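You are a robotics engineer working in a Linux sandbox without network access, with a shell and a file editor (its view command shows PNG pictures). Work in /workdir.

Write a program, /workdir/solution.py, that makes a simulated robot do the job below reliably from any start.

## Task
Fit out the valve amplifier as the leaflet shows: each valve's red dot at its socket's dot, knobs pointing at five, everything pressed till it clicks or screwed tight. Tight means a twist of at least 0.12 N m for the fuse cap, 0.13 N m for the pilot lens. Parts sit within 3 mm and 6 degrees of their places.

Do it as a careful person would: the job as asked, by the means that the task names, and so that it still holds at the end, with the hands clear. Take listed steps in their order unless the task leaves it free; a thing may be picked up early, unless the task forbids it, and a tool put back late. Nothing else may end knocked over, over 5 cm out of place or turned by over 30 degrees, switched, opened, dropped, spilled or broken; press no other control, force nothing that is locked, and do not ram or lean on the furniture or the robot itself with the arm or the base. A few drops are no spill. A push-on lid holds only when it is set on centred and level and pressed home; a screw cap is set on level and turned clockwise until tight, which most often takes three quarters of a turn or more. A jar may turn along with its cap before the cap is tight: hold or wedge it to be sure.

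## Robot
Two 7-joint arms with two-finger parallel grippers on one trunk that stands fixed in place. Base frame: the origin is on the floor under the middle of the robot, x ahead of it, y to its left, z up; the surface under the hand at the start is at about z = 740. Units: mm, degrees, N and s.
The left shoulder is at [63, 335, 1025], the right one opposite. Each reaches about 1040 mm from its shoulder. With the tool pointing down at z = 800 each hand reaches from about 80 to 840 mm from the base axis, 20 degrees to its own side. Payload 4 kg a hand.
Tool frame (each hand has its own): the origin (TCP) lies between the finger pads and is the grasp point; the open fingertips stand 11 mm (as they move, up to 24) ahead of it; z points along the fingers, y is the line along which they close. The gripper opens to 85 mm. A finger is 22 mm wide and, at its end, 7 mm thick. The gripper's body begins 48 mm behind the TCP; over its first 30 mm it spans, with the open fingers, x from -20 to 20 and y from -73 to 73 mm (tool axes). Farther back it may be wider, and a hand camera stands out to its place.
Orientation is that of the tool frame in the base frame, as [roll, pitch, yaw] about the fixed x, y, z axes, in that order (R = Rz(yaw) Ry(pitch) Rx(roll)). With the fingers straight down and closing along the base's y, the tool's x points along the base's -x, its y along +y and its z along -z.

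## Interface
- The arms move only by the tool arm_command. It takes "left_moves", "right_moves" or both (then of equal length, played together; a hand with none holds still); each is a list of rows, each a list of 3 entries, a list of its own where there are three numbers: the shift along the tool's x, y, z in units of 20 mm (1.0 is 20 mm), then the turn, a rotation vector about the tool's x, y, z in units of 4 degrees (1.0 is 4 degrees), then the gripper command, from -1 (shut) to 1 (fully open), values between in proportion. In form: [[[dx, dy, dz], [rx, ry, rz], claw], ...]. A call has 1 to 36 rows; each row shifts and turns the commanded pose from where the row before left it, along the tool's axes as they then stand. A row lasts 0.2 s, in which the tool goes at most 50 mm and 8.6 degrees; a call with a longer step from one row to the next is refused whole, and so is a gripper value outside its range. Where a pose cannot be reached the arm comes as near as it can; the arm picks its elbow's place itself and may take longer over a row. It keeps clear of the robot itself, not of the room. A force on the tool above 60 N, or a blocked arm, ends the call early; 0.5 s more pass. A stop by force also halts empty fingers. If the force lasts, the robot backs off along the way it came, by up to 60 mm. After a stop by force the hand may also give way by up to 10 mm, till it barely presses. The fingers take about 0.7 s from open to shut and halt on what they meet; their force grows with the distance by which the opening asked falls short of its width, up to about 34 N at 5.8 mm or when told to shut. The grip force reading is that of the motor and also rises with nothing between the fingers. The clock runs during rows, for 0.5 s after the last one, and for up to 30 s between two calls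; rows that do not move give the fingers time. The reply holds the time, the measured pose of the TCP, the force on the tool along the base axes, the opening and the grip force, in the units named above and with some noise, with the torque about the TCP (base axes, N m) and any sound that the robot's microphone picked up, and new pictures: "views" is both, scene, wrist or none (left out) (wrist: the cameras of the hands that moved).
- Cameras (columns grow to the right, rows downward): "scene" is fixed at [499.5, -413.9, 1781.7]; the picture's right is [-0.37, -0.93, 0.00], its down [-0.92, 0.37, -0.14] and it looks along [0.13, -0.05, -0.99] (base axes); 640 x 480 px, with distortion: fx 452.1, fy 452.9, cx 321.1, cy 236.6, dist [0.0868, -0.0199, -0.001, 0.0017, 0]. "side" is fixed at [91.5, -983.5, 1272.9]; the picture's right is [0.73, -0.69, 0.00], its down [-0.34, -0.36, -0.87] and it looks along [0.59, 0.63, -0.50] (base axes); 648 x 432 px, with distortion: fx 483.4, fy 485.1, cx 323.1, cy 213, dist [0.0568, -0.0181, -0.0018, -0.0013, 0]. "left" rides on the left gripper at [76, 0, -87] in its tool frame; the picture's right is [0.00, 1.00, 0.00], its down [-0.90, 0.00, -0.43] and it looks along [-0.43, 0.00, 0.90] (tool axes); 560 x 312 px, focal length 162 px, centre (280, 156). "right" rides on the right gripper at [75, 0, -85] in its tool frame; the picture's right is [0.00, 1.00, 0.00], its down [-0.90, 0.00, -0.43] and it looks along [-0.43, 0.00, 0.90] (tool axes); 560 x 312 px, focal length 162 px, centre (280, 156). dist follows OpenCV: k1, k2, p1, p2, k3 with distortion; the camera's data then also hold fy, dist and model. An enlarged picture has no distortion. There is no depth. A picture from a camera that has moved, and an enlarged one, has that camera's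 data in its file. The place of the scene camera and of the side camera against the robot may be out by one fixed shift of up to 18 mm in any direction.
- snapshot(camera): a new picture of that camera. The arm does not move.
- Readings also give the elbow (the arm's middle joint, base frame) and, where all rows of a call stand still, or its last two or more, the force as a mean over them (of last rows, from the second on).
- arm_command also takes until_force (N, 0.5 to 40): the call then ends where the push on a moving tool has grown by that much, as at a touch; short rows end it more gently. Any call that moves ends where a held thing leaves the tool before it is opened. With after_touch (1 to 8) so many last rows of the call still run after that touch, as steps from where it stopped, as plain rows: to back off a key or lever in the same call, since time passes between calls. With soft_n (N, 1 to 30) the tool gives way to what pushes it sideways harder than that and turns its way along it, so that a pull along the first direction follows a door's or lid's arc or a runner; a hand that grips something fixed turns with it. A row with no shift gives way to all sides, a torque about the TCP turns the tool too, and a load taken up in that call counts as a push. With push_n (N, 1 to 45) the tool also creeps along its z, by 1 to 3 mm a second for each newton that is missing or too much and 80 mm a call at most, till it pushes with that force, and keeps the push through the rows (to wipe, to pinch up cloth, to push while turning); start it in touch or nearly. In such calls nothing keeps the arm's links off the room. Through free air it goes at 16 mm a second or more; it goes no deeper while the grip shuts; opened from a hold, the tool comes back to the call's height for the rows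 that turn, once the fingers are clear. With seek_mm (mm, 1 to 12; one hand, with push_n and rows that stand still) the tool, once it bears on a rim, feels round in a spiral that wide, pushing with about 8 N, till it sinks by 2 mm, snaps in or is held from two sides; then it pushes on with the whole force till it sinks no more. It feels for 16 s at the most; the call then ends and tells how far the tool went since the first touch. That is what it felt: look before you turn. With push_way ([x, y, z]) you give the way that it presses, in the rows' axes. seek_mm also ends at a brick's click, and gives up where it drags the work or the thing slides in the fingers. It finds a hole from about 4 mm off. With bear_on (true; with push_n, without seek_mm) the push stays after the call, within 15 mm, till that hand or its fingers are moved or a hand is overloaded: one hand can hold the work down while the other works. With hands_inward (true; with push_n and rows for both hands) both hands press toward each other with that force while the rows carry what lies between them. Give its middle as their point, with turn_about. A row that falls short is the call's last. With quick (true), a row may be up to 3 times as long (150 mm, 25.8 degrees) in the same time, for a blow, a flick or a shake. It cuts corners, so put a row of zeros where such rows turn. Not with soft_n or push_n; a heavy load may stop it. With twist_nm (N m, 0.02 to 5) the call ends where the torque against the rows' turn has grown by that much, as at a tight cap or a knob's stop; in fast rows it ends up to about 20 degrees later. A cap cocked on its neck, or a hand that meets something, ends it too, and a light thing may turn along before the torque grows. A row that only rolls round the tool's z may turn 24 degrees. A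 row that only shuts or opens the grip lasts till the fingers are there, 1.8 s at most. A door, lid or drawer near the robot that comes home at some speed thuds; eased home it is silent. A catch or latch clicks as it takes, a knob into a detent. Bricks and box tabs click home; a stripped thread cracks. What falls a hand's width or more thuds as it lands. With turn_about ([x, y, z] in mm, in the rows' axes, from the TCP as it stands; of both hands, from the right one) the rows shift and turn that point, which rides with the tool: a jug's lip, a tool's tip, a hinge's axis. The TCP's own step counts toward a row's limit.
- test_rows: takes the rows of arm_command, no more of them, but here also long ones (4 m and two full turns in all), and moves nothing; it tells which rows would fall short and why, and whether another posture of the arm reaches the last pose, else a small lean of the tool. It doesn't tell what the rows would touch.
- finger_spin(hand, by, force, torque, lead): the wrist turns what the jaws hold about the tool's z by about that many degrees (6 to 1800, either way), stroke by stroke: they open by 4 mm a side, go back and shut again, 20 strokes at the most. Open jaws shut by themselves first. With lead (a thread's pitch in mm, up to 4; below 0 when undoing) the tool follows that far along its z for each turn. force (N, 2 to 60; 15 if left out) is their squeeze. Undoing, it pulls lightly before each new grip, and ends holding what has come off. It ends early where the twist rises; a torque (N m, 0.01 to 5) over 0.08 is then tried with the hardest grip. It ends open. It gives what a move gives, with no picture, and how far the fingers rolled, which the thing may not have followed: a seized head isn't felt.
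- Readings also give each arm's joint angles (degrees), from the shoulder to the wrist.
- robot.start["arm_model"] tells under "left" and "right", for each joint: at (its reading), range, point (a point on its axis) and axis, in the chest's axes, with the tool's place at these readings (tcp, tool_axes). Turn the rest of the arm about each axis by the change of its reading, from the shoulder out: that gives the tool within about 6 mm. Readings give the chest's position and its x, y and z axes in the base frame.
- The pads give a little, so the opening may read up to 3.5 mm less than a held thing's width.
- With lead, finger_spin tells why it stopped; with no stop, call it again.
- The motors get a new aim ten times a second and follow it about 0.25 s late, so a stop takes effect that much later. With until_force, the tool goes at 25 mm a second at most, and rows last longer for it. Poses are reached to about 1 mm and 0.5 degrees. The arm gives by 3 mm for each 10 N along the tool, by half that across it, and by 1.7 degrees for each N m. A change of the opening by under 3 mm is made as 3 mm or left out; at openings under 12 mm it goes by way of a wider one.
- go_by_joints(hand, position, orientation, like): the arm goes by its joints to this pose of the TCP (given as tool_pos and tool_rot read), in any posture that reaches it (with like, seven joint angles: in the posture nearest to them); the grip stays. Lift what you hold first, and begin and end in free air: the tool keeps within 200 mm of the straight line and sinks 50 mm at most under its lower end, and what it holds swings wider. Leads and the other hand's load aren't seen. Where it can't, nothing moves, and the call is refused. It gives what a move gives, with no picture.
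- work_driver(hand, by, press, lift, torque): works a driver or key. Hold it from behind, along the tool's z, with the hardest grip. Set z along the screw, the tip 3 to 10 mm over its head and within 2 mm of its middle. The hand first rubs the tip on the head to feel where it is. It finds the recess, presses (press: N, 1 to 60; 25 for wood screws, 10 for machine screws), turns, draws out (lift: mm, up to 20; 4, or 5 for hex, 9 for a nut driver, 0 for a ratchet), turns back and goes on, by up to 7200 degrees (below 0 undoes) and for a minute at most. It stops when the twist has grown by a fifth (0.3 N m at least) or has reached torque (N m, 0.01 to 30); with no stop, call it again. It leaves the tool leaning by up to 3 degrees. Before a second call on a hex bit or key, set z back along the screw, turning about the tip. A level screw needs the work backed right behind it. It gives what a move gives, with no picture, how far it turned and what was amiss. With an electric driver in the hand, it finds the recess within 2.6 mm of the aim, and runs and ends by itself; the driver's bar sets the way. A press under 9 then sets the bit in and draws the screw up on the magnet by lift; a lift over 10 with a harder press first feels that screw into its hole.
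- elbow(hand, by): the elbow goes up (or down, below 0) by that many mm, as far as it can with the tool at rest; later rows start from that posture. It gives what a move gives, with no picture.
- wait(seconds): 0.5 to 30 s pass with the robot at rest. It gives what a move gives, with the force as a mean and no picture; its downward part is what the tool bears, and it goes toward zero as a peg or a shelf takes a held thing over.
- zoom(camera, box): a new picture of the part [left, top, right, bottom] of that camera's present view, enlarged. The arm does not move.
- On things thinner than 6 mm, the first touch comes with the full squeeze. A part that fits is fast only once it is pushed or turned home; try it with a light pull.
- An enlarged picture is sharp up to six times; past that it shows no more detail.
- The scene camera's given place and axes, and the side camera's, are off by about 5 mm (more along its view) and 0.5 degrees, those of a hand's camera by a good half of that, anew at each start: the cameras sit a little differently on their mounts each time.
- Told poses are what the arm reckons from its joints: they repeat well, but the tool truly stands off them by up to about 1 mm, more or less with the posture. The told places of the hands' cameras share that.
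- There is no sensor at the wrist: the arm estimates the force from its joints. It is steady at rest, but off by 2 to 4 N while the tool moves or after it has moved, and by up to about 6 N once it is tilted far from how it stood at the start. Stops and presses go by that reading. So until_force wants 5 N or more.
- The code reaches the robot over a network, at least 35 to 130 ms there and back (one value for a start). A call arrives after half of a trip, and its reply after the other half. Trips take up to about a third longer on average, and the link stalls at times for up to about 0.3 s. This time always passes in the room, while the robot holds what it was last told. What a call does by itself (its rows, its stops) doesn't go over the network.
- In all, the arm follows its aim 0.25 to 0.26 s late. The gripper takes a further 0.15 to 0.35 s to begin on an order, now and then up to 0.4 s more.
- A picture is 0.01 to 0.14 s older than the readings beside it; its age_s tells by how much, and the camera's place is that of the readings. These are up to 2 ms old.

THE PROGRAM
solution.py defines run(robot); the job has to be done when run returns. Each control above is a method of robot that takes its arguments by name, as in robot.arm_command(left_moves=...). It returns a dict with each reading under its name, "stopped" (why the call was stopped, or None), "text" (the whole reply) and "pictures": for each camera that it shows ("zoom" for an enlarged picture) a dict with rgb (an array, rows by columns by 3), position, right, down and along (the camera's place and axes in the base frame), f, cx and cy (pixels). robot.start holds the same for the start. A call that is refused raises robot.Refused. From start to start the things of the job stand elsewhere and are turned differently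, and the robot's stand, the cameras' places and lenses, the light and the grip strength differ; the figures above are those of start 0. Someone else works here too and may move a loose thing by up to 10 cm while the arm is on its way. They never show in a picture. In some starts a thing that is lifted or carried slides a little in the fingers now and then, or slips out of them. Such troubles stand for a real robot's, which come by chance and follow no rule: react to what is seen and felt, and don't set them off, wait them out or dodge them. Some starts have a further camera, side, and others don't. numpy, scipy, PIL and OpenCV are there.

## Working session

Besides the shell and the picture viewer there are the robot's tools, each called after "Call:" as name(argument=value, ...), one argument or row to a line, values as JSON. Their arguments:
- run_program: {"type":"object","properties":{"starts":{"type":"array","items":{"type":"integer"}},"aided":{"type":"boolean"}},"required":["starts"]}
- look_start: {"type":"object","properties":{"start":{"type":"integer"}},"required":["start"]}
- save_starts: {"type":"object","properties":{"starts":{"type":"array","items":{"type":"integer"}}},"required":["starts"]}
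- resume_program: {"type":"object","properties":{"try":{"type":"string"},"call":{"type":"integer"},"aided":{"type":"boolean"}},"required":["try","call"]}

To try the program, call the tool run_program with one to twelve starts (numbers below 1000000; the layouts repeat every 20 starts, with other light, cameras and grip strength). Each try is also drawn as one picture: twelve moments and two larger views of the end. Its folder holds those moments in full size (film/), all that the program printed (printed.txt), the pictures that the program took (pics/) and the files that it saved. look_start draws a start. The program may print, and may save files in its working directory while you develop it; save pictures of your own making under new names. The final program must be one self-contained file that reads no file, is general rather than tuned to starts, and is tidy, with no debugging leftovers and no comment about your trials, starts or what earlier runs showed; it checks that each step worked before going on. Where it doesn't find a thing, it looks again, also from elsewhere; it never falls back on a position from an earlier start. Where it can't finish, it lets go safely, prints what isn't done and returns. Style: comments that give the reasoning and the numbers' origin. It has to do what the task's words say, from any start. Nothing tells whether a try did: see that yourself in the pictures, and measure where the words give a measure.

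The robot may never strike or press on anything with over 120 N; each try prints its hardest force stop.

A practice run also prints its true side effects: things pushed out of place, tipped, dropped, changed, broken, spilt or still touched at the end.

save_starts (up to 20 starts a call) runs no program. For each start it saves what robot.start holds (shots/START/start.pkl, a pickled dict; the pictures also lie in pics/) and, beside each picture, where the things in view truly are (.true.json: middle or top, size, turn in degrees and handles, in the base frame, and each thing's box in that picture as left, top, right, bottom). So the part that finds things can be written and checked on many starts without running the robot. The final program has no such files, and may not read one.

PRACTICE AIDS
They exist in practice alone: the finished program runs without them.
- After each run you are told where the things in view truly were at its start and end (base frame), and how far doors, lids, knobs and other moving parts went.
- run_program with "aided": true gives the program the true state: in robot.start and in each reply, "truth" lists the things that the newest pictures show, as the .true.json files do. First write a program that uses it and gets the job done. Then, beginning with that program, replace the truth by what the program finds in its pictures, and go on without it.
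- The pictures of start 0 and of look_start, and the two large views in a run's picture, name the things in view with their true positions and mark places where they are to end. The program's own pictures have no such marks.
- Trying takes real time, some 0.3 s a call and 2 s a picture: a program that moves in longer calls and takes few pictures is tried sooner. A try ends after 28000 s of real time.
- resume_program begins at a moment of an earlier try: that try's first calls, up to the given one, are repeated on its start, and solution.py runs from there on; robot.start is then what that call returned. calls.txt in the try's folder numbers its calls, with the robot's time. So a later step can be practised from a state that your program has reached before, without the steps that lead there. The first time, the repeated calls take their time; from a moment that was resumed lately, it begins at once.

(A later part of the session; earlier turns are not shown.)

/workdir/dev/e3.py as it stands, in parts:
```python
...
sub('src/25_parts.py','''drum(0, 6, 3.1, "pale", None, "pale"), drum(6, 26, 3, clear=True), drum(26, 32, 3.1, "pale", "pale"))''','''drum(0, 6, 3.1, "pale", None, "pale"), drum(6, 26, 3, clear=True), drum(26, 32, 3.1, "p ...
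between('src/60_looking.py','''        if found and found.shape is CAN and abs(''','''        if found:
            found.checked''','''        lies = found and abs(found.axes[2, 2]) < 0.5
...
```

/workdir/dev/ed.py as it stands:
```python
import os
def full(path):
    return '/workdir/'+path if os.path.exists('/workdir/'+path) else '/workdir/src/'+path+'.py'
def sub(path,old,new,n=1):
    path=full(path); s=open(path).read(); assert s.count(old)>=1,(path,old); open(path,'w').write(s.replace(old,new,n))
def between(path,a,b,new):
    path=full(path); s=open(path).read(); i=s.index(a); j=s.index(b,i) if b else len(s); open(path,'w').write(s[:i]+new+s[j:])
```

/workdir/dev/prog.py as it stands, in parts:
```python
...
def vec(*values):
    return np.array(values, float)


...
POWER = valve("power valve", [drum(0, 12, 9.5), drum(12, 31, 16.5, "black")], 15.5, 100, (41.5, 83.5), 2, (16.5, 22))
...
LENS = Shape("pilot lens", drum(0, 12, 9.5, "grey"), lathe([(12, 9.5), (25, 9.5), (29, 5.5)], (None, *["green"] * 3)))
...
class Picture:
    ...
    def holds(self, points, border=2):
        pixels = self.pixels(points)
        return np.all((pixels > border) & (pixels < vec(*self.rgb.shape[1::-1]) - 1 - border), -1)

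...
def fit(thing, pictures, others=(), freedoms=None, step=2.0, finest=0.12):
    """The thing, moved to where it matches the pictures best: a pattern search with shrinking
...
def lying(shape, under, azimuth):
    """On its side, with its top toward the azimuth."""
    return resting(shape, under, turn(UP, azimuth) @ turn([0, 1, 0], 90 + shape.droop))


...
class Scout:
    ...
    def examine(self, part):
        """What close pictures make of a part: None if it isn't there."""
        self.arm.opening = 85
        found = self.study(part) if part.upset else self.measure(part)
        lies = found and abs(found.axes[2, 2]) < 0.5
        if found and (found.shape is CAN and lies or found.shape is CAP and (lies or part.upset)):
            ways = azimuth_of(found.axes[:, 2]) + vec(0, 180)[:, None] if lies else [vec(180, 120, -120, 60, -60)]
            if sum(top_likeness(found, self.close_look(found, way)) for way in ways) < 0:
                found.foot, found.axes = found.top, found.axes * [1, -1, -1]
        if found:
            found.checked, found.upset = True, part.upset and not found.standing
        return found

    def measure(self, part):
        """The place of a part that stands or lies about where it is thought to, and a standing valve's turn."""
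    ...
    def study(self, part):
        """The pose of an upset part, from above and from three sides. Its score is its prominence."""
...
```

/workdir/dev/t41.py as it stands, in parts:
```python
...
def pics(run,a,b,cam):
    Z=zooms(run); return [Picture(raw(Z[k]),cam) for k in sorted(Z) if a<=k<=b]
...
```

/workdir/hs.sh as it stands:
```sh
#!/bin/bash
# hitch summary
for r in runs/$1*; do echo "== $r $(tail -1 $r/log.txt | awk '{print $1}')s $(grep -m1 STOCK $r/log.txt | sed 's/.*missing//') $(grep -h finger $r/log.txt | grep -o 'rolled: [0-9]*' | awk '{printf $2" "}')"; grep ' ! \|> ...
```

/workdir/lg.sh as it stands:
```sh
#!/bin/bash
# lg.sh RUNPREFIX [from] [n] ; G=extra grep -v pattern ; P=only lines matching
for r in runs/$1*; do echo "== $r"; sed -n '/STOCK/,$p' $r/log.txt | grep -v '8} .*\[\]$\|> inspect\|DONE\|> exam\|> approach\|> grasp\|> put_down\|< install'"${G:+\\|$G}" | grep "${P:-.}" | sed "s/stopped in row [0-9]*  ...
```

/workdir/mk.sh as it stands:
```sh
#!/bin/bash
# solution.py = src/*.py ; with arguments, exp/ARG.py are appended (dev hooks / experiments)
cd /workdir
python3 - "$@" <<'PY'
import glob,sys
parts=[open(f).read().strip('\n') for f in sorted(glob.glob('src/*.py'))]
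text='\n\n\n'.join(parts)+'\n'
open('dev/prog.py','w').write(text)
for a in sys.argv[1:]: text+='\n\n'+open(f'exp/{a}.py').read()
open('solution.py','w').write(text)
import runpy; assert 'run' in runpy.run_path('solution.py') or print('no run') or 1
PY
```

```bash
cd /workdir/dev; python3 - <<'E'
from ed import *
sub('60_looking','''        """What close pictures make of a part: None if it isn't there."""
        self.arm.opening = 85
        found = self.study(part) if part.upset else self.measure(part)
''','''        """What close pictures make of a part: None if it isn't there. From above alone, the green
        half of a lying lens would pass for a standing one."""
        self.arm.opening = 85
        found = self.study(part) if part.upset or part.shape is LENS and not part.checked else self.measure(part)
''')
E
cd ..; ./mk.sh dev job
```

```text
(no output)
```

Call:
run_program(
  starts=[244,245,246,247,248,249,250,251,252,253,254,255],
)

```text
start 244: the program ran to its end; ended at 1864 s after 775 calls; force stops 0; side effects: none; picture: runs/058_start244/film.png
truly, at the start (base frame, mm): glass fuse middle [700.0, -715.0, 760.0], turned -111.0 degrees; pilot bulb middle [425.0, -678.0, 752.0], turned 1.0 degrees; guard rail middle [805.0, -217.0, 814.0], turned -2.0 degrees; guard rail middle [853.0, -219.0, 814.0], turned -2.0 degrees; rectifier valve middle [658.0, -125.0, 756.0], turned 93.0 degrees; power valve middle [645.0, -189.0, 798.0], turned -130.0 degrees; power valve middle [384.0, -274.0, 756.0], turned -47.0 degrees; preamp valve middle [746.0, -220.0, 750.0], turned -178.0 degrees; shield can middle [582.0, -449.0, 754.0], turned -128.0 degrees; preamp valve middle [627.0, -293.0, 750.0], turned -98.0 degrees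; shield can middle [479.0, -217.0, 754.0], turned -10.0 degrees; preamp valve middle [485.0, -271.0, 750.0], turned -112.0 degrees; shield can middle [569.0, -369.0, 754.0], turned -154.0 degrees; pointer knob middle [532.0, -572.0, 750.0], turned 67.0 degrees; pointer knob middle [563.0, -520.0, 750.0], turned -91.0 degrees; pointer knob middle [506.0, -679.0, 750.0], turned 29.0 degrees
truly, at the end (base frame, mm): pilot bulb middle [678.0, -390.0, 806.0], turned 47.0 degrees; guard rail middle [741.0, -657.0, 844.0], turned -90.0 degrees; guard rail middle [741.0, -323.0, 844.0], turned -90.0 degrees; rectifier valve middle [795.0, -443.0, 838.0], turned -90.0 degrees; power valve middle [795.0, -545.0, 845.0], turned -90.0 degrees; power valve middle [795.0, -494.0, 845.0], turned -90.0 degrees; preamp valve middle [734.0, -574.0, 823.0], turned -90.0 degrees; shield can middle [734.0, -522.0, 826.0], turned 89.0 degrees; preamp valve middle [734.0, -522.0, 823.0], turned -90.0 degrees; shield can middle [734.0, -470.0, 826.0], turned 44.0 degrees; preamp valve middle [734.0, -470.0, 823.0], turned -90.0 degrees; shield can middle [734.0, -574.0, 826.0], turned -72.0 degrees; pointer knob middle [677.0, -525.0, 808.0], turned -89.0 degrees; pointer knob middle [677.0, -460.0, 808.0], turned -90.0 degrees; pointer knob middle [677.0, -590.0, 808.0], turned -90.0 degrees; fuse cap middle [728.0, -390.0, 807.0], turned -96.0 degrees

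start 245: the program ran to its end; ended at 1527 s after 654 calls; force stops 0; side effects: none; picture: runs/058_start245/film.png
truly, at the start (base frame, mm): glass fuse middle [778.0, -784.0, 760.0], turned -100.0 degrees; pilot bulb middle [579.0, -443.0, 752.0], turned 105.0 degrees; guard rail middle [788.0, -195.0, 814.0], turned 1.0 degrees; guard rail middle [836.0, -194.0, 814.0], turned 1.0 degrees; rectifier valve middle [674.0, -107.0, 756.0], turned -8.0 degrees; power valve middle [645.0, -189.0, 798.0], turned -130.0 degrees; power valve middle [481.0, -315.0, 756.0], turned -3.0 degrees; preamp valve middle [705.0, -245.0, 782.0], turned -120.0 degrees; shield can middle [499.0, -624.0, 754.0], turned 30.0 degrees; preamp valve middle [645.0, -245.0, 782.0], turned -45.0 degrees; shield can middle [602.0, -379.0, 754.0], turned -3.0 degrees; preamp valve middle [426.0, -348.0, 750.0], turned 65.0 degrees; shield can middle [445.0, -403.0, 754.0], turned 82.0 degrees; pointer knob middle [452.0, -509.0, 750.0], turned -90.0 degrees; pointer knob middle [601.0, -588.0, 750.0], turned 117.0 degrees; pointer knob middle [619.0, -713.0, 750.0], turned -62.0 degrees
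truly, at the end (base frame, mm): glass fuse middle [728.0, -391.0, 798.0], turned -102.0 degrees; pilot bulb middle [678.0, -391.0, 806.0], turned 121.0 degrees; guard rail middle [741.0, -657.0, 844.0], turned -90.0 degrees; guard rail middle [740.0, -323.0, 844.0], turned -90.0 degrees; rectifier valve middle [795.0, -443.0, 838.0], turned -91.0 degrees; power valve middle [795.0, -545.0, 845.0], turned -89.0 degrees; power valve middle [795.0, -494.0, 845.0], turned -90.0 degrees; preamp valve middle [734.0, -522.0, 823.0], turned -91.0 degrees; shield can middle [734.0, -522.0, 826.0], turned -103.0 degrees; preamp valve middle [734.0, -470.0, 823.0], turned -90.0 degrees; shield can middle [734.0, -574.0, 826.0], turned -45.0 degrees; preamp valve middle [734.0, -574.0, 823.0], turned -90.0 degrees; shield can middle [734.0, -470.0, 826.0], turned 61.0 degrees; pointer knob middle [677.0, -460.0, 808.0], turned -90.0 degrees; pointer knob middle [677.0, -590.0, 808.0], turned -90.0 degrees; pointer knob middle [677.0, -525.0, 808.0], turned -90.0 degrees

start 246: the program ran to its end; ended at 1721 s after 731 calls; force stops 0; side effects: none; picture: runs/058_start246/film.png
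truly, at the start (base frame, mm): glass fuse middle [601.0, -718.0, 760.0], turned -103.0 degrees; pilot bulb middle [488.0, -667.0, 752.0], turned -56.0 degrees; guard rail middle [804.0, -198.0, 814.0], turned 2.0 degrees; guard rail middle [852.0, -197.0, 814.0], turned 2.0 degrees; rectifier valve middle [716.0, -98.0, 756.0], turned 63.0 degrees; power valve middle [642.0, -128.0, 756.0], turned 97.0 degrees; power valve middle [518.0, -111.0, 756.0], turned -17.0 degrees; preamp valve middle [721.0, -260.0, 782.0], turned -122.0 degrees; shield can middle [562.0, -409.0, 754.0], turned 154.0 degrees; preamp valve middle [661.0, -258.0, 782.0], turned -47.0 degrees; shield can middle [495.0, -318.0, 754.0], turned -64.0 degrees; preamp valve middle [496.0, -220.0, 750.0], turned -168.0 degrees; shield can middle [577.0, -476.0, 754.0], turned -23.0 degrees; pointer knob middle [521.0, -575.0, 750.0], turned 33.0 degrees; pointer knob middle [579.0, -561.0, 750.0], turned 73.0 degrees; pointer knob middle [442.0, -546.0, 750.0], turned -84.0 degrees
truly, at the end (base frame, mm): glass fuse middle [728.0, -390.0, 798.0], turned -73.0 degrees; pilot bulb middle [678.0, -390.0, 806.0], turned -10.0 degrees; guard rail middle [741.0, -657.0, 844.0], turned -90.0 degrees; guard rail middle [740.0, -323.0, 844.0], turned -90.0 degrees; rectifier valve middle [795.0, -443.0, 838.0], turned -89.0 degrees; power valve middle [795.0, -494.0, 845.0], turned -90.0 degrees; power valve middle [795.0, -545.0, 845.0], turned -88.0 degrees; preamp valve middle [734.0, -522.0, 823.0], turned -90.0 degrees; shield can middle [734.0, -574.0, 826.0], turned 119.0 degrees; preamp valve middle [734.0, -470.0, 823.0], turned -90.0 degrees; shield can middle [734.0, -470.0, 826.0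], turned 47.0 degrees; preamp valve middle [734.0, -574.0, 823.0], turned -91.0 degrees; shield can middle [734.0, -522.0, 826.0], turned 48.0 degrees; pointer knob middle [677.0, -525.0, 808.0], turned -91.0 degrees; pointer knob middle [677.0, -590.0, 808.0], turned -90.0 degrees; pointer knob middle [677.0, -460.0, 808.0], turned -90.0 degrees

start 247: the program ran to its end; ended at 1697 s after 701 calls; force stops 0; side effects: none; picture: runs/058_start247/film.png
truly, at the start (base frame, mm): pilot bulb middle [721.0, -790.0, 752.0], turned 146.0 degrees; guard rail middle [788.0, -178.0, 814.0], turned 7.0 degrees; guard rail middle [836.0, -172.0, 814.0], turned 7.0 degrees; rectifier valve middle [705.0, -189.0, 791.0], turned -65.0 degrees; power valve middle [659.0, -125.0, 756.0], turned -51.0 degrees; power valve middle [528.0, -120.0, 756.0], turned 77.0 degrees; preamp valve middle [714.0, -297.0, 750.0], turned -85.0 degrees; shield can middle [578.0, -396.0, 754.0], turned -102.0 degrees; preamp valve middle [645.0, -245.0, 782.0], turned -45.0 degrees; shield can middle [376.0, -248.0, 754.0], turned 74.0 degrees; preamp valve middle [593.0, -321.0, 750.0], turned -110.0 degrees; shield can middle [493.0, -336.0, 754.0], turned -48.0 degrees; pointer knob middle [487.0, -476.0, 750.0], turned 22.0 degrees; pointer knob middle [576.0, -626.0, 750.0], turned 57.0 degrees; pointer knob middle [492.0, -534.0, 750.0], turned -139.0 degrees; fuse cap middle [612.0, -502.0, 750.0], turned 149.0 degrees
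truly, at the end (base frame, mm): pilot bulb middle [679.0, -390.0, 806.0], turned 139.0 degrees; guard rail middle [740.0, -657.0, 844.0], turned -90.0 degrees; guard rail middle [740.0, -322.0, 844.0], turned -90.0 degrees; rectifier valve middle [795.0, -443.0, 838.0], turned -90.0 degrees; power valve middle [795.0, -494.0, 845.0], turned -91.0 degrees; power valve middle [795.0, -545.0, 845.0], turned -90.0 degrees; preamp valve middle [734.0, -574.0, 823.0], turned -90.0 degrees; shield can middle [734.0, -574.0, 826.0], turned -74.0 degrees; preamp valve middle [734.0, -470.0, 823.0], turned -90.0 degrees; shield can middle [734.0, -470.0, 826.0], turned 42.0 degrees; preamp valve middle [734.0, -522.0, 823.0], turned -89.0 degrees; shield can middle [734.0, -522.0, 826.0], turned 92.0 degrees; pointer knob middle [677.0, -525.0, 808.0], turned -90.0 degrees; pointer knob middle [677.0, -590.0, 808.0], turned -90.0 degrees; pointer knob middle [677.0, -460.0, 808.0], turned -90.0 degrees; fuse cap middle [728.0, -390.0, 807.0], turned -8.0 degrees

start 248: the program ran to its end; ended at 1945 s after 842 calls; force stops 0; side effects: none; picture: runs/058_start248/film.png
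truly, at the start (base frame, mm): pilot bulb middle [621.0, -684.0, 752.0], turned 72.0 degrees; guard rail middle [779.0, -192.0, 814.0], turned -7.0 degrees; guard rail middle [827.0, -199.0, 814.0], turned -7.0 degrees; rectifier valve middle [671.0, -72.0, 756.0], turned 90.0 degrees; power valve middle [668.0, -127.0, 756.0], turned 121.0 degrees; power valve middle [499.0, -121.0, 756.0], turned -82.0 degrees; preamp valve middle [705.0, -245.0, 782.0], turned -120.0 degrees; shield can middle [429.0, -299.0, 754.0], turned -86.0 degrees; preamp valve middle [644.0, -287.0, 750.0], turned 81.0 degrees; shield can middle [535.0, -343.0, 754.0], turned -120.0 degrees; preamp valve middle [540.0, -210.0, 750.0], turned 3.0 degrees; shield can middle [573.0, -635.0, 754.0], turned 142.0 degrees; pointer knob middle [530.0, -421.0, 750.0], turned 148.0 degrees; pointer knob middle [582.0, -508.0, 750.0], turned -127.0 degrees; pointer knob middle [515.0, -560.0, 750.0], turned -169.0 degrees; fuse cap middle [787.0, -865.0, 750.0], turned -83.0 degrees
truly, at the end (base frame, mm): pilot bulb middle [678.0, -390.0, 806.0], turned 57.0 degrees; guard rail middle [741.0, -657.0, 844.0], turned -90.0 degrees; guard rail middle [740.0, -324.0, 844.0], turned -90.0 degrees; rectifier valve middle [795.0, -443.0, 838.0], turned -90.0 degrees; power valve middle [795.0, -494.0, 845.0], turned -90.0 degrees; power valve middle [795.0, -545.0, 845.0], turned -89.0 degrees; preamp valve middle [734.0, -470.0, 823.0], turned -90.0 degrees; shield can middle [734.0, -470.0, 826.0], turned 43.0 degrees; preamp valve middle [734.0, -574.0, 823.0], turned -90.0 degrees; shield can middle [734.0, -522.0, 826.0], turned 93.0 degrees; preamp valve middle [734.0, -522.0, 823.0],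 turned -89.0 degrees; shield can middle [734.0, -574.0, 826.0], turned -90.0 degrees; pointer knob middle [677.0, -590.0, 808.0], turned -90.0 degrees; pointer knob middle [677.0, -460.0, 808.0], turned -90.0 degrees; pointer knob middle [677.0, -525.0, 808.0], turned -90.0 degrees; fuse cap middle [728.0, -390.0, 807.0], turned 123.0 degrees

start 249: the program ran to its end; ended at 1844 s after 808 calls; force stops 0; side effects: none; picture: runs/058_start249/film.png
truly, at the start (base frame, mm): glass fuse middle [719.0, -710.0, 760.0], turned -101.0 degrees; pilot bulb middle [526.0, -681.0, 752.0], turned 94.0 degrees; guard rail middle [788.0, -200.0, 814.0], turned 3.0 degrees; guard rail middle [836.0, -197.0, 814.0], turned 3.0 degrees; rectifier valve middle [688.0, -116.0, 756.0], turned 58.0 degrees; power valve middle [645.0, -189.0, 798.0], turned -130.0 degrees; power valve middle [431.0, -231.0, 756.0], turned 131.0 degrees; preamp valve middle [717.0, -291.0, 750.0], turned -92.0 degrees; shield can middle [536.0, -462.0, 754.0], turned 17.0 degrees; preamp valve middle [652.0, -292.0, 750.0], turned -108.0 degrees; shield can middle [447.0, -457.0, 754.0], turned 82.0 degrees; preamp valve middle [527.0, -304.0, 750.0], turned -7.0 degrees; shield can middle [591.0, -392.0, 754.0], turned 43.0 degrees; pointer knob middle [481.0, -593.0, 750.0], turned -31.0 degrees; pointer knob middle [539.0, -609.0, 750.0], turned -177.0 degrees; pointer knob middle [555.0, -545.0, 750.0], turned 39.0 degrees
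truly, at the end (base frame, mm): glass fuse middle [728.0, -390.0, 798.0], turned -71.0 degrees; pilot bulb middle [678.0, -390.0, 806.0], turned 124.0 degrees; guard rail middle [739.0, -657.0, 844.0], turned -90.0 degrees; guard rail middle [740.0, -323.0, 844.0], turned -90.0 degrees; rectifier valve middle [795.0, -443.0, 838.0], turned -90.0 degrees; power valve middle [795.0, -545.0, 845.0], turned -91.0 degrees; power valve middle [795.0, -494.0, 845.0], turned -90.0 degrees; shield can middle [734.0, -522.0, 826.0], turned 37.0 degrees; preamp valve middle [734.0, -522.0, 823.0], turned -90.0 degrees; shield can middle [734.0, -470.0, 826.0], turned 51.0 degrees; preamp valve middle [734.0, -470.0, 823.0], turned -90.0 degrees; shield can middle [734.0, -574.0, 826.0], turned 165.0 degrees; pointer knob middle [677.0, -525.0, 808.0], turned -90.0 degrees; pointer knob middle [677.0, -460.0, 808.0], turned -91.0 degrees; pointer knob middle [677.0, -590.0, 808.0], turned -89.0 degrees; fuse cap middle [728.0, -390.0, 807.0], turned 120.0 degrees

start 250: the program ran to its end; ended at 1618 s after 704 calls; force stops 0; side effects: none; picture: runs/058_start250/film.png
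truly, at the start (base frame, mm): pilot bulb middle [794.0, -811.0, 752.0], turned 144.0 degrees; guard rail middle [782.0, -196.0, 814.0], turned -6.0 degrees; guard rail middle [830.0, -201.0, 814.0], turned -6.0 degrees; rectifier valve middle [705.0, -189.0, 791.0], turned -65.0 degrees; power valve middle [667.0, -113.0, 756.0], turned 100.0 degrees; power valve middle [475.0, -199.0, 756.0], turned -22.0 degrees; preamp valve middle [705.0, -245.0, 782.0], turned -120.0 degrees; shield can middle [507.0, -299.0, 754.0], turned -144.0 degrees; preamp valve middle [645.0, -245.0, 782.0], turned -45.0 degrees; shield can middle [599.0, -320.0, 754.0], turned -45.0 degrees; preamp valve middle [471.0, -263.0, 750.0], turned -56.0 degrees; shield can middle [594.0, -394.0, 754.0], turned -2.0 degrees; pointer knob middle [478.0, -410.0, 750.0], turned 132.0 degrees; pointer knob middle [514.0, -484.0, 750.0], turned 156.0 degrees; pointer knob middle [429.0, -541.0, 750.0], turned -121.0 degrees; fuse cap middle [487.0, -582.0, 750.0], turned 157.0 degrees
truly, at the end (base frame, mm): pilot bulb middle [678.0, -390.0, 806.0], turned -156.0 degrees; guard rail middle [740.0, -657.0, 844.0], turned -90.0 degrees; guard rail middle [740.0, -323.0, 844.0], turned -90.0 degrees; rectifier valve middle [795.0, -443.0, 838.0], turned -90.0 degrees; power valve middle [795.0, -494.0, 845.0], turned -91.0 degrees; power valve middle [795.0, -545.0, 845.0], turned -89.0 degrees; preamp valve middle [734.0, -522.0, 823.0], turned -91.0 degrees; shield can middle [734.0, -574.0, 826.0], turned -178.0 degrees; preamp valve middle [734.0, -470.0, 823.0], turned -90.0 degrees; shield can middle [734.0, -522.0, 826.0], turned -104.0 degrees; preamp valve middle [734.0, -574.0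, 823.0], turned -89.0 degrees; shield can middle [734.0, -470.0, 826.0], turned -66.0 degrees; pointer knob middle [677.0, -590.0, 808.0], turned -90.0 degrees; pointer knob middle [677.0, -525.0, 808.0], turned -90.0 degrees; pointer knob middle [677.0, -460.0, 808.0], turned -90.0 degrees; fuse cap middle [728.0, -390.0, 807.0], turned -172.0 degrees

start 251: the program ran to its end; ended at 1701 s after 728 calls; force stops 0; side effects: none; picture: runs/058_start251/film.png
truly, at the start (base frame, mm): pilot bulb middle [613.0, -609.0, 752.0], turned -99.0 degrees; guard rail middle [781.0, -177.0, 814.0], turned -13.0 degrees; guard rail middle [828.0, -187.0, 814.0], turned -13.0 degrees; rectifier valve middle [661.0, -170.0, 791.0], turned -76.0 degrees; power valve middle [603.0, -158.0, 798.0], turned -141.0 degrees; power valve middle [544.0, -146.0, 798.0], turned -41.0 degrees; preamp valve middle [705.0, -231.0, 750.0], turned -15.0 degrees; shield can middle [566.0, -322.0, 754.0], turned 131.0 degrees; preamp valve middle [592.0, -213.0, 782.0], turned -56.0 degrees; shield can middle [446.0, -594.0, 754.0], turned 109.0 degrees; preamp valve middle [494.0, -158.0, 750.0], turned -27.0 degrees; shield can middle [457.0, -346.0, 754.0], turned 155.0 degrees; pointer knob middle [450.0, -482.0, 750.0], turned 73.0 degrees; pointer knob middle [531.0, -592.0, 750.0], turned 44.0 degrees; pointer knob middle [577.0, -730.0, 750.0], turned -104.0 degrees; fuse cap middle [544.0, -493.0, 750.0], turned -61.0 degrees
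truly, at the end (base frame, mm): pilot bulb middle [678.0, -390.0, 806.0], turned -83.0 degrees; guard rail middle [740.0, -657.0, 844.0], turned -90.0 degrees; guard rail middle [740.0, -323.0, 844.0], turned -90.0 degrees; rectifier valve middle [795.0, -443.0, 838.0], turned -90.0 degrees; power valve middle [795.0, -545.0, 845.0], turned -89.0 degrees; power valve middle [795.0, -494.0, 845.0], turned -89.0 degrees; preamp valve middle [734.0, -522.0, 823.0], turned -90.0 degrees; shield can middle [734.0, -470.0, 826.0], turned -73.0 degrees; preamp valve middle [734.0, -470.0, 823.0], turned -90.0 degrees; shield can middle [734.0, -574.0, 826.0], turned -90.0 degrees; preamp valve middle [734.0, -574.0, 823.0], turned -90.0 degrees; shield can middle [734.0, -522.0, 826.0], turned 30.0 degrees; pointer knob middle [677.0, -525.0, 808.0], turned -90.0 degrees; pointer knob middle [677.0, -590.0, 808.0], turned -90.0 degrees; pointer knob middle [677.0, -460.0, 808.0], turned -90.0 degrees; fuse cap middle [728.0, -390.0, 807.0], turned -20.0 degrees

start 252: the program ran to its end; ended at 2441 s after 1010 calls; force stops 0; side effects: none; picture: runs/058_start252/film.png
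truly, at the start (base frame, mm): glass fuse middle [610.0, -735.0, 760.0], turned -106.0 degrees; pilot bulb middle [451.0, -473.0, 752.0], turned 17.0 degrees; guard rail middle [756.0, -219.0, 814.0], turned 22.0 degrees; guard rail middle [800.0, -201.0, 814.0], turned 22.0 degrees; rectifier valve middle [641.0, -134.0, 759.0], turned 71.0 degrees; power valve middle [590.0, -184.0, 798.0], turned -146.0 degrees; power valve middle [533.0, -168.0, 798.0], turned -46.0 degrees; preamp valve middle [679.0, -249.0, 750.0], turned -20.0 degrees; shield can middle [578.0, -366.0, 754.0], turned -159.0 degrees; preamp valve middle [575.0, -238.0, 782.0], turned -61.0 degrees; shield can middle [512.0, -486.0, 754.0], turned 20.0 degrees; preamp valve middle [459.0, -211.0, 750.0], turned 142.0 degrees; shield can middle [496.0, -394.0, 754.0], turned -142.0 degrees; pointer knob middle [592.0, -520.0, 750.0], turned -127.0 degrees; pointer knob middle [572.0, -627.0, 750.0], turned 19.0 degrees; pointer knob middle [455.0, -617.0, 750.0], turned 155.0 degrees
truly, at the end (base frame, mm): glass fuse middle [728.0, -390.0, 798.0], turned -76.0 degrees; pilot bulb middle [678.0, -389.0, 806.0], turned 38.0 degrees; guard rail middle [740.0, -657.0, 844.0], turned 90.0 degrees; guard rail middle [740.0, -323.0, 844.0], turned 90.0 degrees; rectifier valve middle [795.0, -443.0, 838.0], turned -90.0 degrees; power valve middle [795.0, -545.0, 845.0], turned -90.0 degrees; power valve middle [795.0, -494.0, 845.0], turned -90.0 degrees; preamp valve middle [734.0, -574.0, 823.0], turned -90.0 degrees; shield can middle [734.0, -574.0, 826.0], turned -43.0 degrees; preamp valve middle [734.0, -470.0, 823.0], turned -90.0 degrees; shield can middle [734.0, -522.0, 826.0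], turned 1.0 degrees; preamp valve middle [734.0, -522.0, 823.0], turned -90.0 degrees; shield can middle [734.0, -470.0, 826.0], turned -178.0 degrees; pointer knob middle [677.0, -460.0, 808.0], turned -89.0 degrees; pointer knob middle [677.0, -590.0, 808.0], turned -90.0 degrees; pointer knob middle [677.0, -525.0, 808.0], turned -90.0 degrees

start 253: the program ran to its end; ended at 1254 s after 568 calls; force stops 0; side effects: none; picture: runs/058_start253/film.png
truly, at the start (base frame, mm): pilot bulb middle [475.0, -762.0, 752.0], turned 37.0 degrees; guard rail middle [792.0, -222.0, 814.0], turned 0.0 degrees; guard rail middle [840.0, -223.0, 814.0], turned 0.0 degrees; rectifier valve middle [688.0, -109.0, 756.0], turned -174.0 degrees; power valve middle [657.0, -93.0, 756.0], turned 174.0 degrees; power valve middle [539.0, -112.0, 756.0], turned -142.0 degrees; preamp valve middle [749.0, -243.0, 750.0], turned -12.0 degrees; shield can middle [457.0, -182.0, 754.0], turned -81.0 degrees; preamp valve middle [645.0, -245.0, 782.0], turned -45.0 degrees; shield can middle [469.0, -403.0, 754.0], turned -169.0 degrees; preamp valve middle [521.0, -258.0, 750.0], turned 152.0 degrees; shield can middle [574.0, -315.0, 754.0], turned -60.0 degrees; pointer knob middle [579.0, -383.0, 750.0], turned 66.0 degrees; pointer knob middle [544.0, -546.0, 750.0], turned 146.0 degrees; pointer knob middle [473.0, -541.0, 750.0], turned -44.0 degrees; fuse cap middle [555.0, -430.0, 750.0], turned -16.0 degrees
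truly, at the end (base frame, mm): pilot bulb middle [475.0, -762.0, 752.0], turned 37.0 degrees; guard rail middle [792.0, -222.0, 814.0], turned 0.0 degrees; guard rail middle [840.0, -223.0, 814.0], turned 0.0 degrees; rectifier valve middle [796.0, -443.0, 838.0], turned -90.0 degrees; power valve middle [794.0, -545.0, 845.0], turned -89.0 degrees; power valve middle [539.0, -112.0, 756.0], turned -142.0 degrees; preamp valve middle [749.0, -243.0, 750.0], turned -12.0 degrees; shield can middle [457.0, -182.0, 754.0], turned -81.0 degrees; preamp valve middle [645.0, -245.0, 782.0], turned -45.0 degrees; shield can middle [469.0, -403.0, 754.0], turned -169.0 degrees; preamp valve middle [521.0, -258.0, 750.0], turned 152.0 degrees; shield can middle [574.0, -315.0, 754.0], turned -60.0 degrees; pointer knob middle [579.0, -383.0, 750.0], turned 66.0 degrees; pointer knob middle [544.0, -546.0, 750.0], turned 146.0 degrees; pointer knob middle [473.0, -541.0, 750.0], turned -44.0 degrees; fuse cap middle [555.0, -430.0, 750.0], turned -16.0 degrees
Stopped: no power valve could be found. Not fitted: power valve, preamp valve, preamp valve, preamp valve, shield can, shield can, shield can, pilot bulb, fuse, pilot lens, fuse cap, knob, knob, knob, guard rail, guard rail.

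start 254: the program ran to its end; ended at 1765 s after 741 calls; force stops 0; side effects: none; picture: runs/058_start254/film.png
truly, at the start (base frame, mm): pilot bulb middle [719.0, -804.0, 752.0], turned -178.0 degrees; guard rail middle [793.0, -168.0, 814.0], turned -7.0 degrees; guard rail middle [840.0, -174.0, 814.0], turned -7.0 degrees; rectifier valve middle [705.0, -189.0, 791.0], turned -65.0 degrees; power valve middle [661.0, -116.0, 756.0], turned -30.0 degrees; power valve middle [503.0, -183.0, 756.0], turned -36.0 degrees; preamp valve middle [705.0, -245.0, 782.0], turned -120.0 degrees; shield can middle [540.0, -306.0, 754.0], turned -47.0 degrees; preamp valve middle [645.0, -245.0, 782.0], turned -45.0 degrees; shield can middle [480.0, -377.0, 754.0], turned -9.0 degrees; preamp valve middle [597.0, -289.0, 750.0], turned -98.0 degrees; shield can middle [591.0, -426.0, 754.0], turned 75.0 degrees; pointer knob middle [602.0, -561.0, 750.0], turned -154.0 degrees; pointer knob middle [467.0, -564.0, 750.0], turned -32.0 degrees; pointer knob middle [575.0, -618.0, 750.0], turned -157.0 degrees; fuse cap middle [446.0, -777.0, 750.0], turned 122.0 degrees
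truly, at the end (base frame, mm): pilot bulb middle [678.0, -390.0, 806.0], turned -145.0 degrees; guard rail middle [741.0, -657.0, 844.0], turned -90.0 degrees; guard rail middle [740.0, -323.0, 844.0], turned -90.0 degrees; rectifier valve middle [795.0, -443.0, 838.0], turned -90.0 degrees; power valve middle [795.0, -494.0, 845.0], turned -89.0 degrees; power valve middle [795.0, -545.0, 845.0], turned -90.0 degrees; preamp valve middle [734.0, -522.0, 823.0], turned -90.0 degrees; shield can middle [734.0, -522.0, 826.0], turned -91.0 degrees; preamp valve middle [734.0, -470.0, 823.0], turned -90.0 degrees; shield can middle [734.0, -470.0, 826.0], turned -73.0 degrees; preamp valve middle [734.0, -574.0, 823.0], turned -90.0 degrees; shield can middle [734.0, -574.0, 826.0], turned 180.0 degrees; pointer knob middle [677.0, -590.0, 808.0], turned -90.0 degrees; pointer knob middle [677.0, -525.0, 808.0], turned -89.0 degrees; pointer knob middle [677.0, -460.0, 808.0], turned -90.0 degrees; fuse cap middle [728.0, -390.0, 807.0], turned 0.0 degrees

start 255: the program ran to its end; ended at 2604 s after 1069 calls; force stops 0; side effects: none; picture: runs/058_start255/film.png
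truly, at the start (base frame, mm): pilot bulb middle [564.0, -792.0, 752.0], turned 118.0 degrees; guard rail middle [796.0, -223.0, 814.0], turned 2.0 degrees; guard rail middle [844.0, -221.0, 814.0], turned 2.0 degrees; rectifier valve middle [722.0, -147.0, 791.0], turned -67.0 degrees; power valve middle [662.0, -145.0, 798.0], turned -132.0 degrees; power valve middle [476.0, -177.0, 756.0], turned 26.0 degrees; preamp valve middle [720.0, -203.0, 782.0], turned -122.0 degrees; shield can middle [428.0, -313.0, 754.0], turned -51.0 degrees; preamp valve middle [629.0, -295.0, 750.0], turned -78.0 degrees; shield can middle [478.0, -591.0, 754.0], turned -157.0 degrees; preamp valve middle [531.0, -336.0, 750.0], turned 108.0 degrees; shield can middle [592.0, -572.0, 754.0], turned -82.0 degrees; pointer knob middle [446.0, -465.0, 750.0], turned 128.0 degrees; pointer knob middle [554.0, -638.0, 750.0], turned -10.0 degrees; pointer knob middle [562.0, -726.0, 750.0], turned -153.0 degrees; fuse cap middle [635.0, -716.0, 750.0], turned 133.0 degrees
truly, at the end (base frame, mm): pilot bulb middle [678.0, -390.0, 806.0], turned 164.0 degrees; guard rail middle [741.0, -657.0, 844.0], turned -90.0 degrees; guard rail middle [739.0, -323.0, 844.0], turned -90.0 degrees; rectifier valve middle [795.0, -443.0, 838.0], turned -90.0 degrees; power valve middle [795.0, -545.0, 845.0], turned -90.0 degrees; power valve middle [795.0, -494.0, 845.0], turned -90.0 degrees; preamp valve middle [734.0, -574.0, 823.0], turned -90.0 degrees; shield can middle [734.0, -470.0, 826.0], turned -76.0 degrees; preamp valve middle [734.0, -522.0, 823.0], turned -90.0 degrees; shield can middle [734.0, -522.0, 826.0], turned 26.0 degrees; preamp valve middle [734.0, -470.0, 823.0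], turned -90.0 degrees; shield can middle [734.0, -574.0, 826.0], turned -92.0 degrees; pointer knob middle [677.0, -525.0, 808.0], turned -91.0 degrees; pointer knob middle [677.0, -590.0, 808.0], turned -90.0 degrees; pointer knob middle [677.0, -460.0, 808.0], turned -90.0 degrees; fuse cap middle [728.0, -390.0, 807.0], turned 176.0 degrees
```

```bash
cd /workdir; ./hs.sh 058; P='!\|STOCK\|> restage\|> nudge\|> install\|exam' W=130 ./lg.sh 058_start253 1 70
```

```text
== runs/058_start244 1201s  {} 720 152 708 
290 > nudge preamp [626.6 -295.5 751.4] L-8
371 > nudge preamp [746.8 -219.5 751.4] L-90
400 ! grasp the preamp is no longer where it was
== runs/058_start245 1075s  {} 683 682 
367 ! grasp the shield can is no longer where it was
== runs/058_start246 1138s  {} 683 680 
326 ! grasp the preamp is no longer where it was
461 ! grasp the shield can is no longer where it was
== runs/058_start247 1122s  {} 720 152 720 144 
== runs/058_start248 1254s  {} 682 720 96 
140 > nudge rectifier [671.4 -72.4 756.7] L-180
365 > nudge preamp [644.4 -286.3 751.1] L167
537 ! grasp the shield can is no longer where it was
== runs/058_start249 1213s  {} 682 682 
292 > nudge preamp [715.8 -291. 750.2] L-179
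345 > nudge preamp [591.6 -283.4 750.2] L173
== runs/058_start250 1119s  {'shield can': 1} 683 720 2 
440 ! grasp the shield can is no longer where it was
459 ! grasp the shield can is no longer where it was
== runs/058_start251 1147s  {} 682 691 
271 > nudge preamp [493.1 -159.7 750.4] L60
450 ! grasp the shield can is no longer where it was
538 ! grasp the pilot lens is no longer where it was
== runs/058_start252 1515s  {'shield can': 1} 683 682 
139 ! grasp the rectifier is no longer where it was
158 ! grasp the rectifier is no longer where it was
197 ! put_down the rectifier did not stay where it was put
197 ! restage the rectifier did not stay where it was put
696 ! grasp the pilot bulb is no longer where it was
== runs/058_start253 1185s  {'power valve': 2} 
132 ! grasp the fingers met something on their way to the rectifier
159 > nudge rectifier [688.3 -109.5 756.9] L87
567 ! fit_part no power could be found
== runs/058_start254 1203s  {} 683 720 144 
230 ! put_down the power did not stay where it was put
230 ! restage the power did not stay where it was put
== runs/058_start255 1724s  {} 681 710 
140 arm_co {} [735.9 -215. 920. ] F [-1. 0.1 -0.9] w 0.0 [stopped in row 5 (right hand): t
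140 ! install stopped in row 5 (right hand): the held thing left the tool; the commanded p
140 > recover stopped in row 5 (right hand): the held thing left the tool; the commanded p
216 arm_co {} [435.1 -537.4 840.4] F [-0.7 0.1 -1.4] w 0.0 [stopped in row 9 (right hand):
216 ! put_down stopped in row 9 (right hand): the held thing left the tool; the commanded 
216 ! restage stopped in row 9 (right hand): the held thing left the tool; the commanded p
216 > recover stopped in row 9 (right hand): the held thing left the tool; the commanded p
331 ! grasp the power is no longer where it was
411 arm_co {} [429.3 -582.4 878.8] F [-0.3 1.5 -2. ] w 0.0 [stopped in row 5 (right hand):
411 ! put_down stopped in row 5 (right hand): the held thing left the tool; the commanded 
411 ! restage stopped in row 5 (right hand): the held thing left the tool; the commanded p
411 > recover stopped in row 5 (right hand): the held thing left the tool; the commanded p
903 arm_co {} [608.6 -586.6 836.8] F [2. 1. -2.1] w 0.0 [stopped in row 8 (right hand): th
903 ! install stopped in row 8 (right hand): the held thing left the tool; the commanded p
== runs/058_start253
125 STOCK missing {power: 2}
125 > restage rectifier [687.8 -109.4 756.9] L88 s1.28 ([-18.3 0. 71.9], A[0. 80. 0.], 33.00, 53.00)
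132 ! grasp the fingers met something on their way to the rectifier
132 ! restage the fingers met something on their way to the rectifier
147 < examine rectifier [688.3 -109.5 756.9] L87 s0.60
159 < examine power [658. -94. 757.3] L84 s0.43
159 STOCK missing {power: 1}
159 > nudge rectifier [688.3 -109.5 756.9] L87 s0.60 (5.07, rectifier [677.8 -109. 756.9] L87, [693.6 -109.7 795.8], A[-92.8 0. 0.
181 < examine rectifier [678.6 -108.9 756.9] L86 s0.61
193 < examine power [644.6 -92.5 757.3] L83 s0.45
193 STOCK missing {power: 1}
193 > restage power [644.6 -92.5 757.3] L83 s0.45 ([-19.7 11.4 41.8], A[-30. 80. 0.], 33.00, 40.00)
222 < examine power [432.1 -650.8 757.3] L-117 s0.59
222 > restage rectifier [678.6 -108.9 756.9] L86 s0.61 ([-14.6 0. 52.5], A[0. 70. 0.], 33.00, 53.00)
247 < examine rectifier [471.4 -468.4 783.4] yaw90.0 s0.49
252 < examine rectifier [471. -468.1 783.4] yaw-11.4 s0.94
252 > install rectifier [471. -468.1 783.4] yaw-11.4 s0.94 ([1.5 -3.5 75.2], A[-67.5 -16. 0.], 29, 49.00) rectifier [795.5 -443.2 
268 > restage power [432.1 -650.8 757.3] L-117 s0.59 ([-13.8 0. 62.2], A[0. 62. 0.], 33.00, 53.00)
289 < examine power [431.5 -650.3 757.3] L-117 s0.52
312 < examine power [418.4 -596.5 790.3] yaw-150.0 s0.43
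317 < examine power [419.2 -595.1 790.3] yaw87.4 s0.90
317 > install power [419.2 -595.1 790.3] yaw87.4 s0.90 ([3.5 -1.5 89.], A[157.5 16. 0.], 31, 51.00) power [795.5 -545.2 845.6] yaw
371 STOCK missing {power: 1}
417 STOCK missing {power: 1}
480 STOCK missing {power: 1}
530 STOCK missing {power: 1}
567 ! fit_part no power could be found
```

```bash
cd /workdir/dev; cat > t67.py <<'E'
from t41 import *
J=ck('058_start253/ck_125.pkl'); B=J.bench; P=pics('058_start253',0,40,J.arm.camera); print(len(P),J.arm.camera.neutral)
c=vec(539,-112,756); Q=[p for p in P if p.holds(c,30)]
cv2.imwrite('/workdir/v/b.png',np.vstack([big(p,2) for p in Q[:2]]))
for c,az in ((c,-52),(c,128),(vec(657,-93,756),84)):
    L=lying(POWER,vec(*c[:2],B.level),az)
    print([round(fit(L,[p]).score,2) for p in P if p.holds(c,30)])
E
python3 t67.py; sed -n 1,60p ../runs/058_start253/log.txt | grep -i 'power\|rect' | cut -c1-120; awk '$2>335' ../runs/058_start253/log.txt | grep 'exam' | cut -c1-120 | head -50
```

```text
16 [154.1 163.  168.8]
[np.float64(1.02), np.float64(0.73)]
[np.float64(0.3), np.float64(0.12)]
[np.float64(0.81), np.float64(0.91)]
 284  91 > examine rectifier valve [ 688.7 -109.5  756.9] L85 s1.10
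 305  98 < examine rectifier valve [ 687.8 -109.4  756.9] L88 s1.28
 305  98 > examine power valve [ 565.2 -137.5  790.3] yaw0.0 s0.90
 435 125 STOCK missing {'power valve': 2}
 435 125 > fit_part rectifier valve [ 795.5 -443.2  838.7] yaw-180.0 s0.00
 441 125 > restage rectifier valve [ 687.8 -109.4  756.9] L88 s1.28 ([-18.3   0.   71.9], A[ 0. 80.  0.], 33.00, 53.00)
 441 125 > grasp rectifier valve [ 687.8 -109.4  756.9] L88 s1.28 ([-18.3   0.   71.9], A[ 0. 80.  0.], 33.00, 53.00)
 451 132 ! grasp the fingers met something on their way to the rectifier valve
 451 132 ! restage the fingers met something on their way to the rectifier valve
 451 132 > recover the fingers met something on their way to the rectifier valve
 451 132 > look_again (rectifier valve [ 687.8 -109.4  756.9] L88 s1.28)
 461 134 > examine rectifier valve [ 688.7 -109.2  756.9] L88 s1.19
 520 147 < examine rectifier valve [ 688.3 -109.5  756.9] L87 s0.60
 520 147 > examine power valve [658.  -94.2 757.3] L84 s1.08
 566 159 < examine power valve [658.  -94.  757.3] L84 s0.43
 566 159 STOCK missing {'power valve': 1}
 567 159 > make_room (rectifier valve [ 688.3 -109.5  756.9] L87 s0.60) (inf, <bound method trace.<locals>.mk.<locals>.g
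 573 159 < make_room (<bound method trace.<locals>.mk.<locals>.g of <<run_path>.Fitter object at 0x7f585e5b4ad0>>, recti
 573 159 > nudge rectifier valve [ 688.3 -109.5  756.9] L87 s0.60 (5.07, rectifier valve [ 677.8 -109.   756.9] L87 s0.0
 933 371 > examine power valve [ 687.  -131.   790.3] yaw0.0 s0.00
 952 381 > examine power valve [688.  -95.8 790.3] yaw0.0 s0.00
 990 417 > examine power valve [ 672.7 -280.   790.3] yaw0.0 s0.00
1005 427 > examine power valve [ 630.8 -256.9  812.3] yaw0.0 s0.00
1021 436 > examine power valve [ 687.9 -132.8  790.3] yaw0.0 s0.00
1038 445 > examine power valve [687.7 -96.7 790.3] yaw0.0 s0.00
1074 480 > examine power valve [ 687.  -131.   790.3] yaw0.0 s0.00
1088 490 > examine power valve [686.9 -95.8 790.3] yaw0.0 s0.00
1124 530 > examine power valve [ 680.4 -280.   790.3] yaw0.0 s0.00
1139 540 > examine power valve [ 630.8 -256.9  812.3] yaw0.0 s0.00
1154 549 > examine power valve [ 686.5 -131.1  790.3] yaw0.0 s0.00
1172 558 > examine power valve [688.2 -95.6 790.3] yaw0.0 s0.00
```

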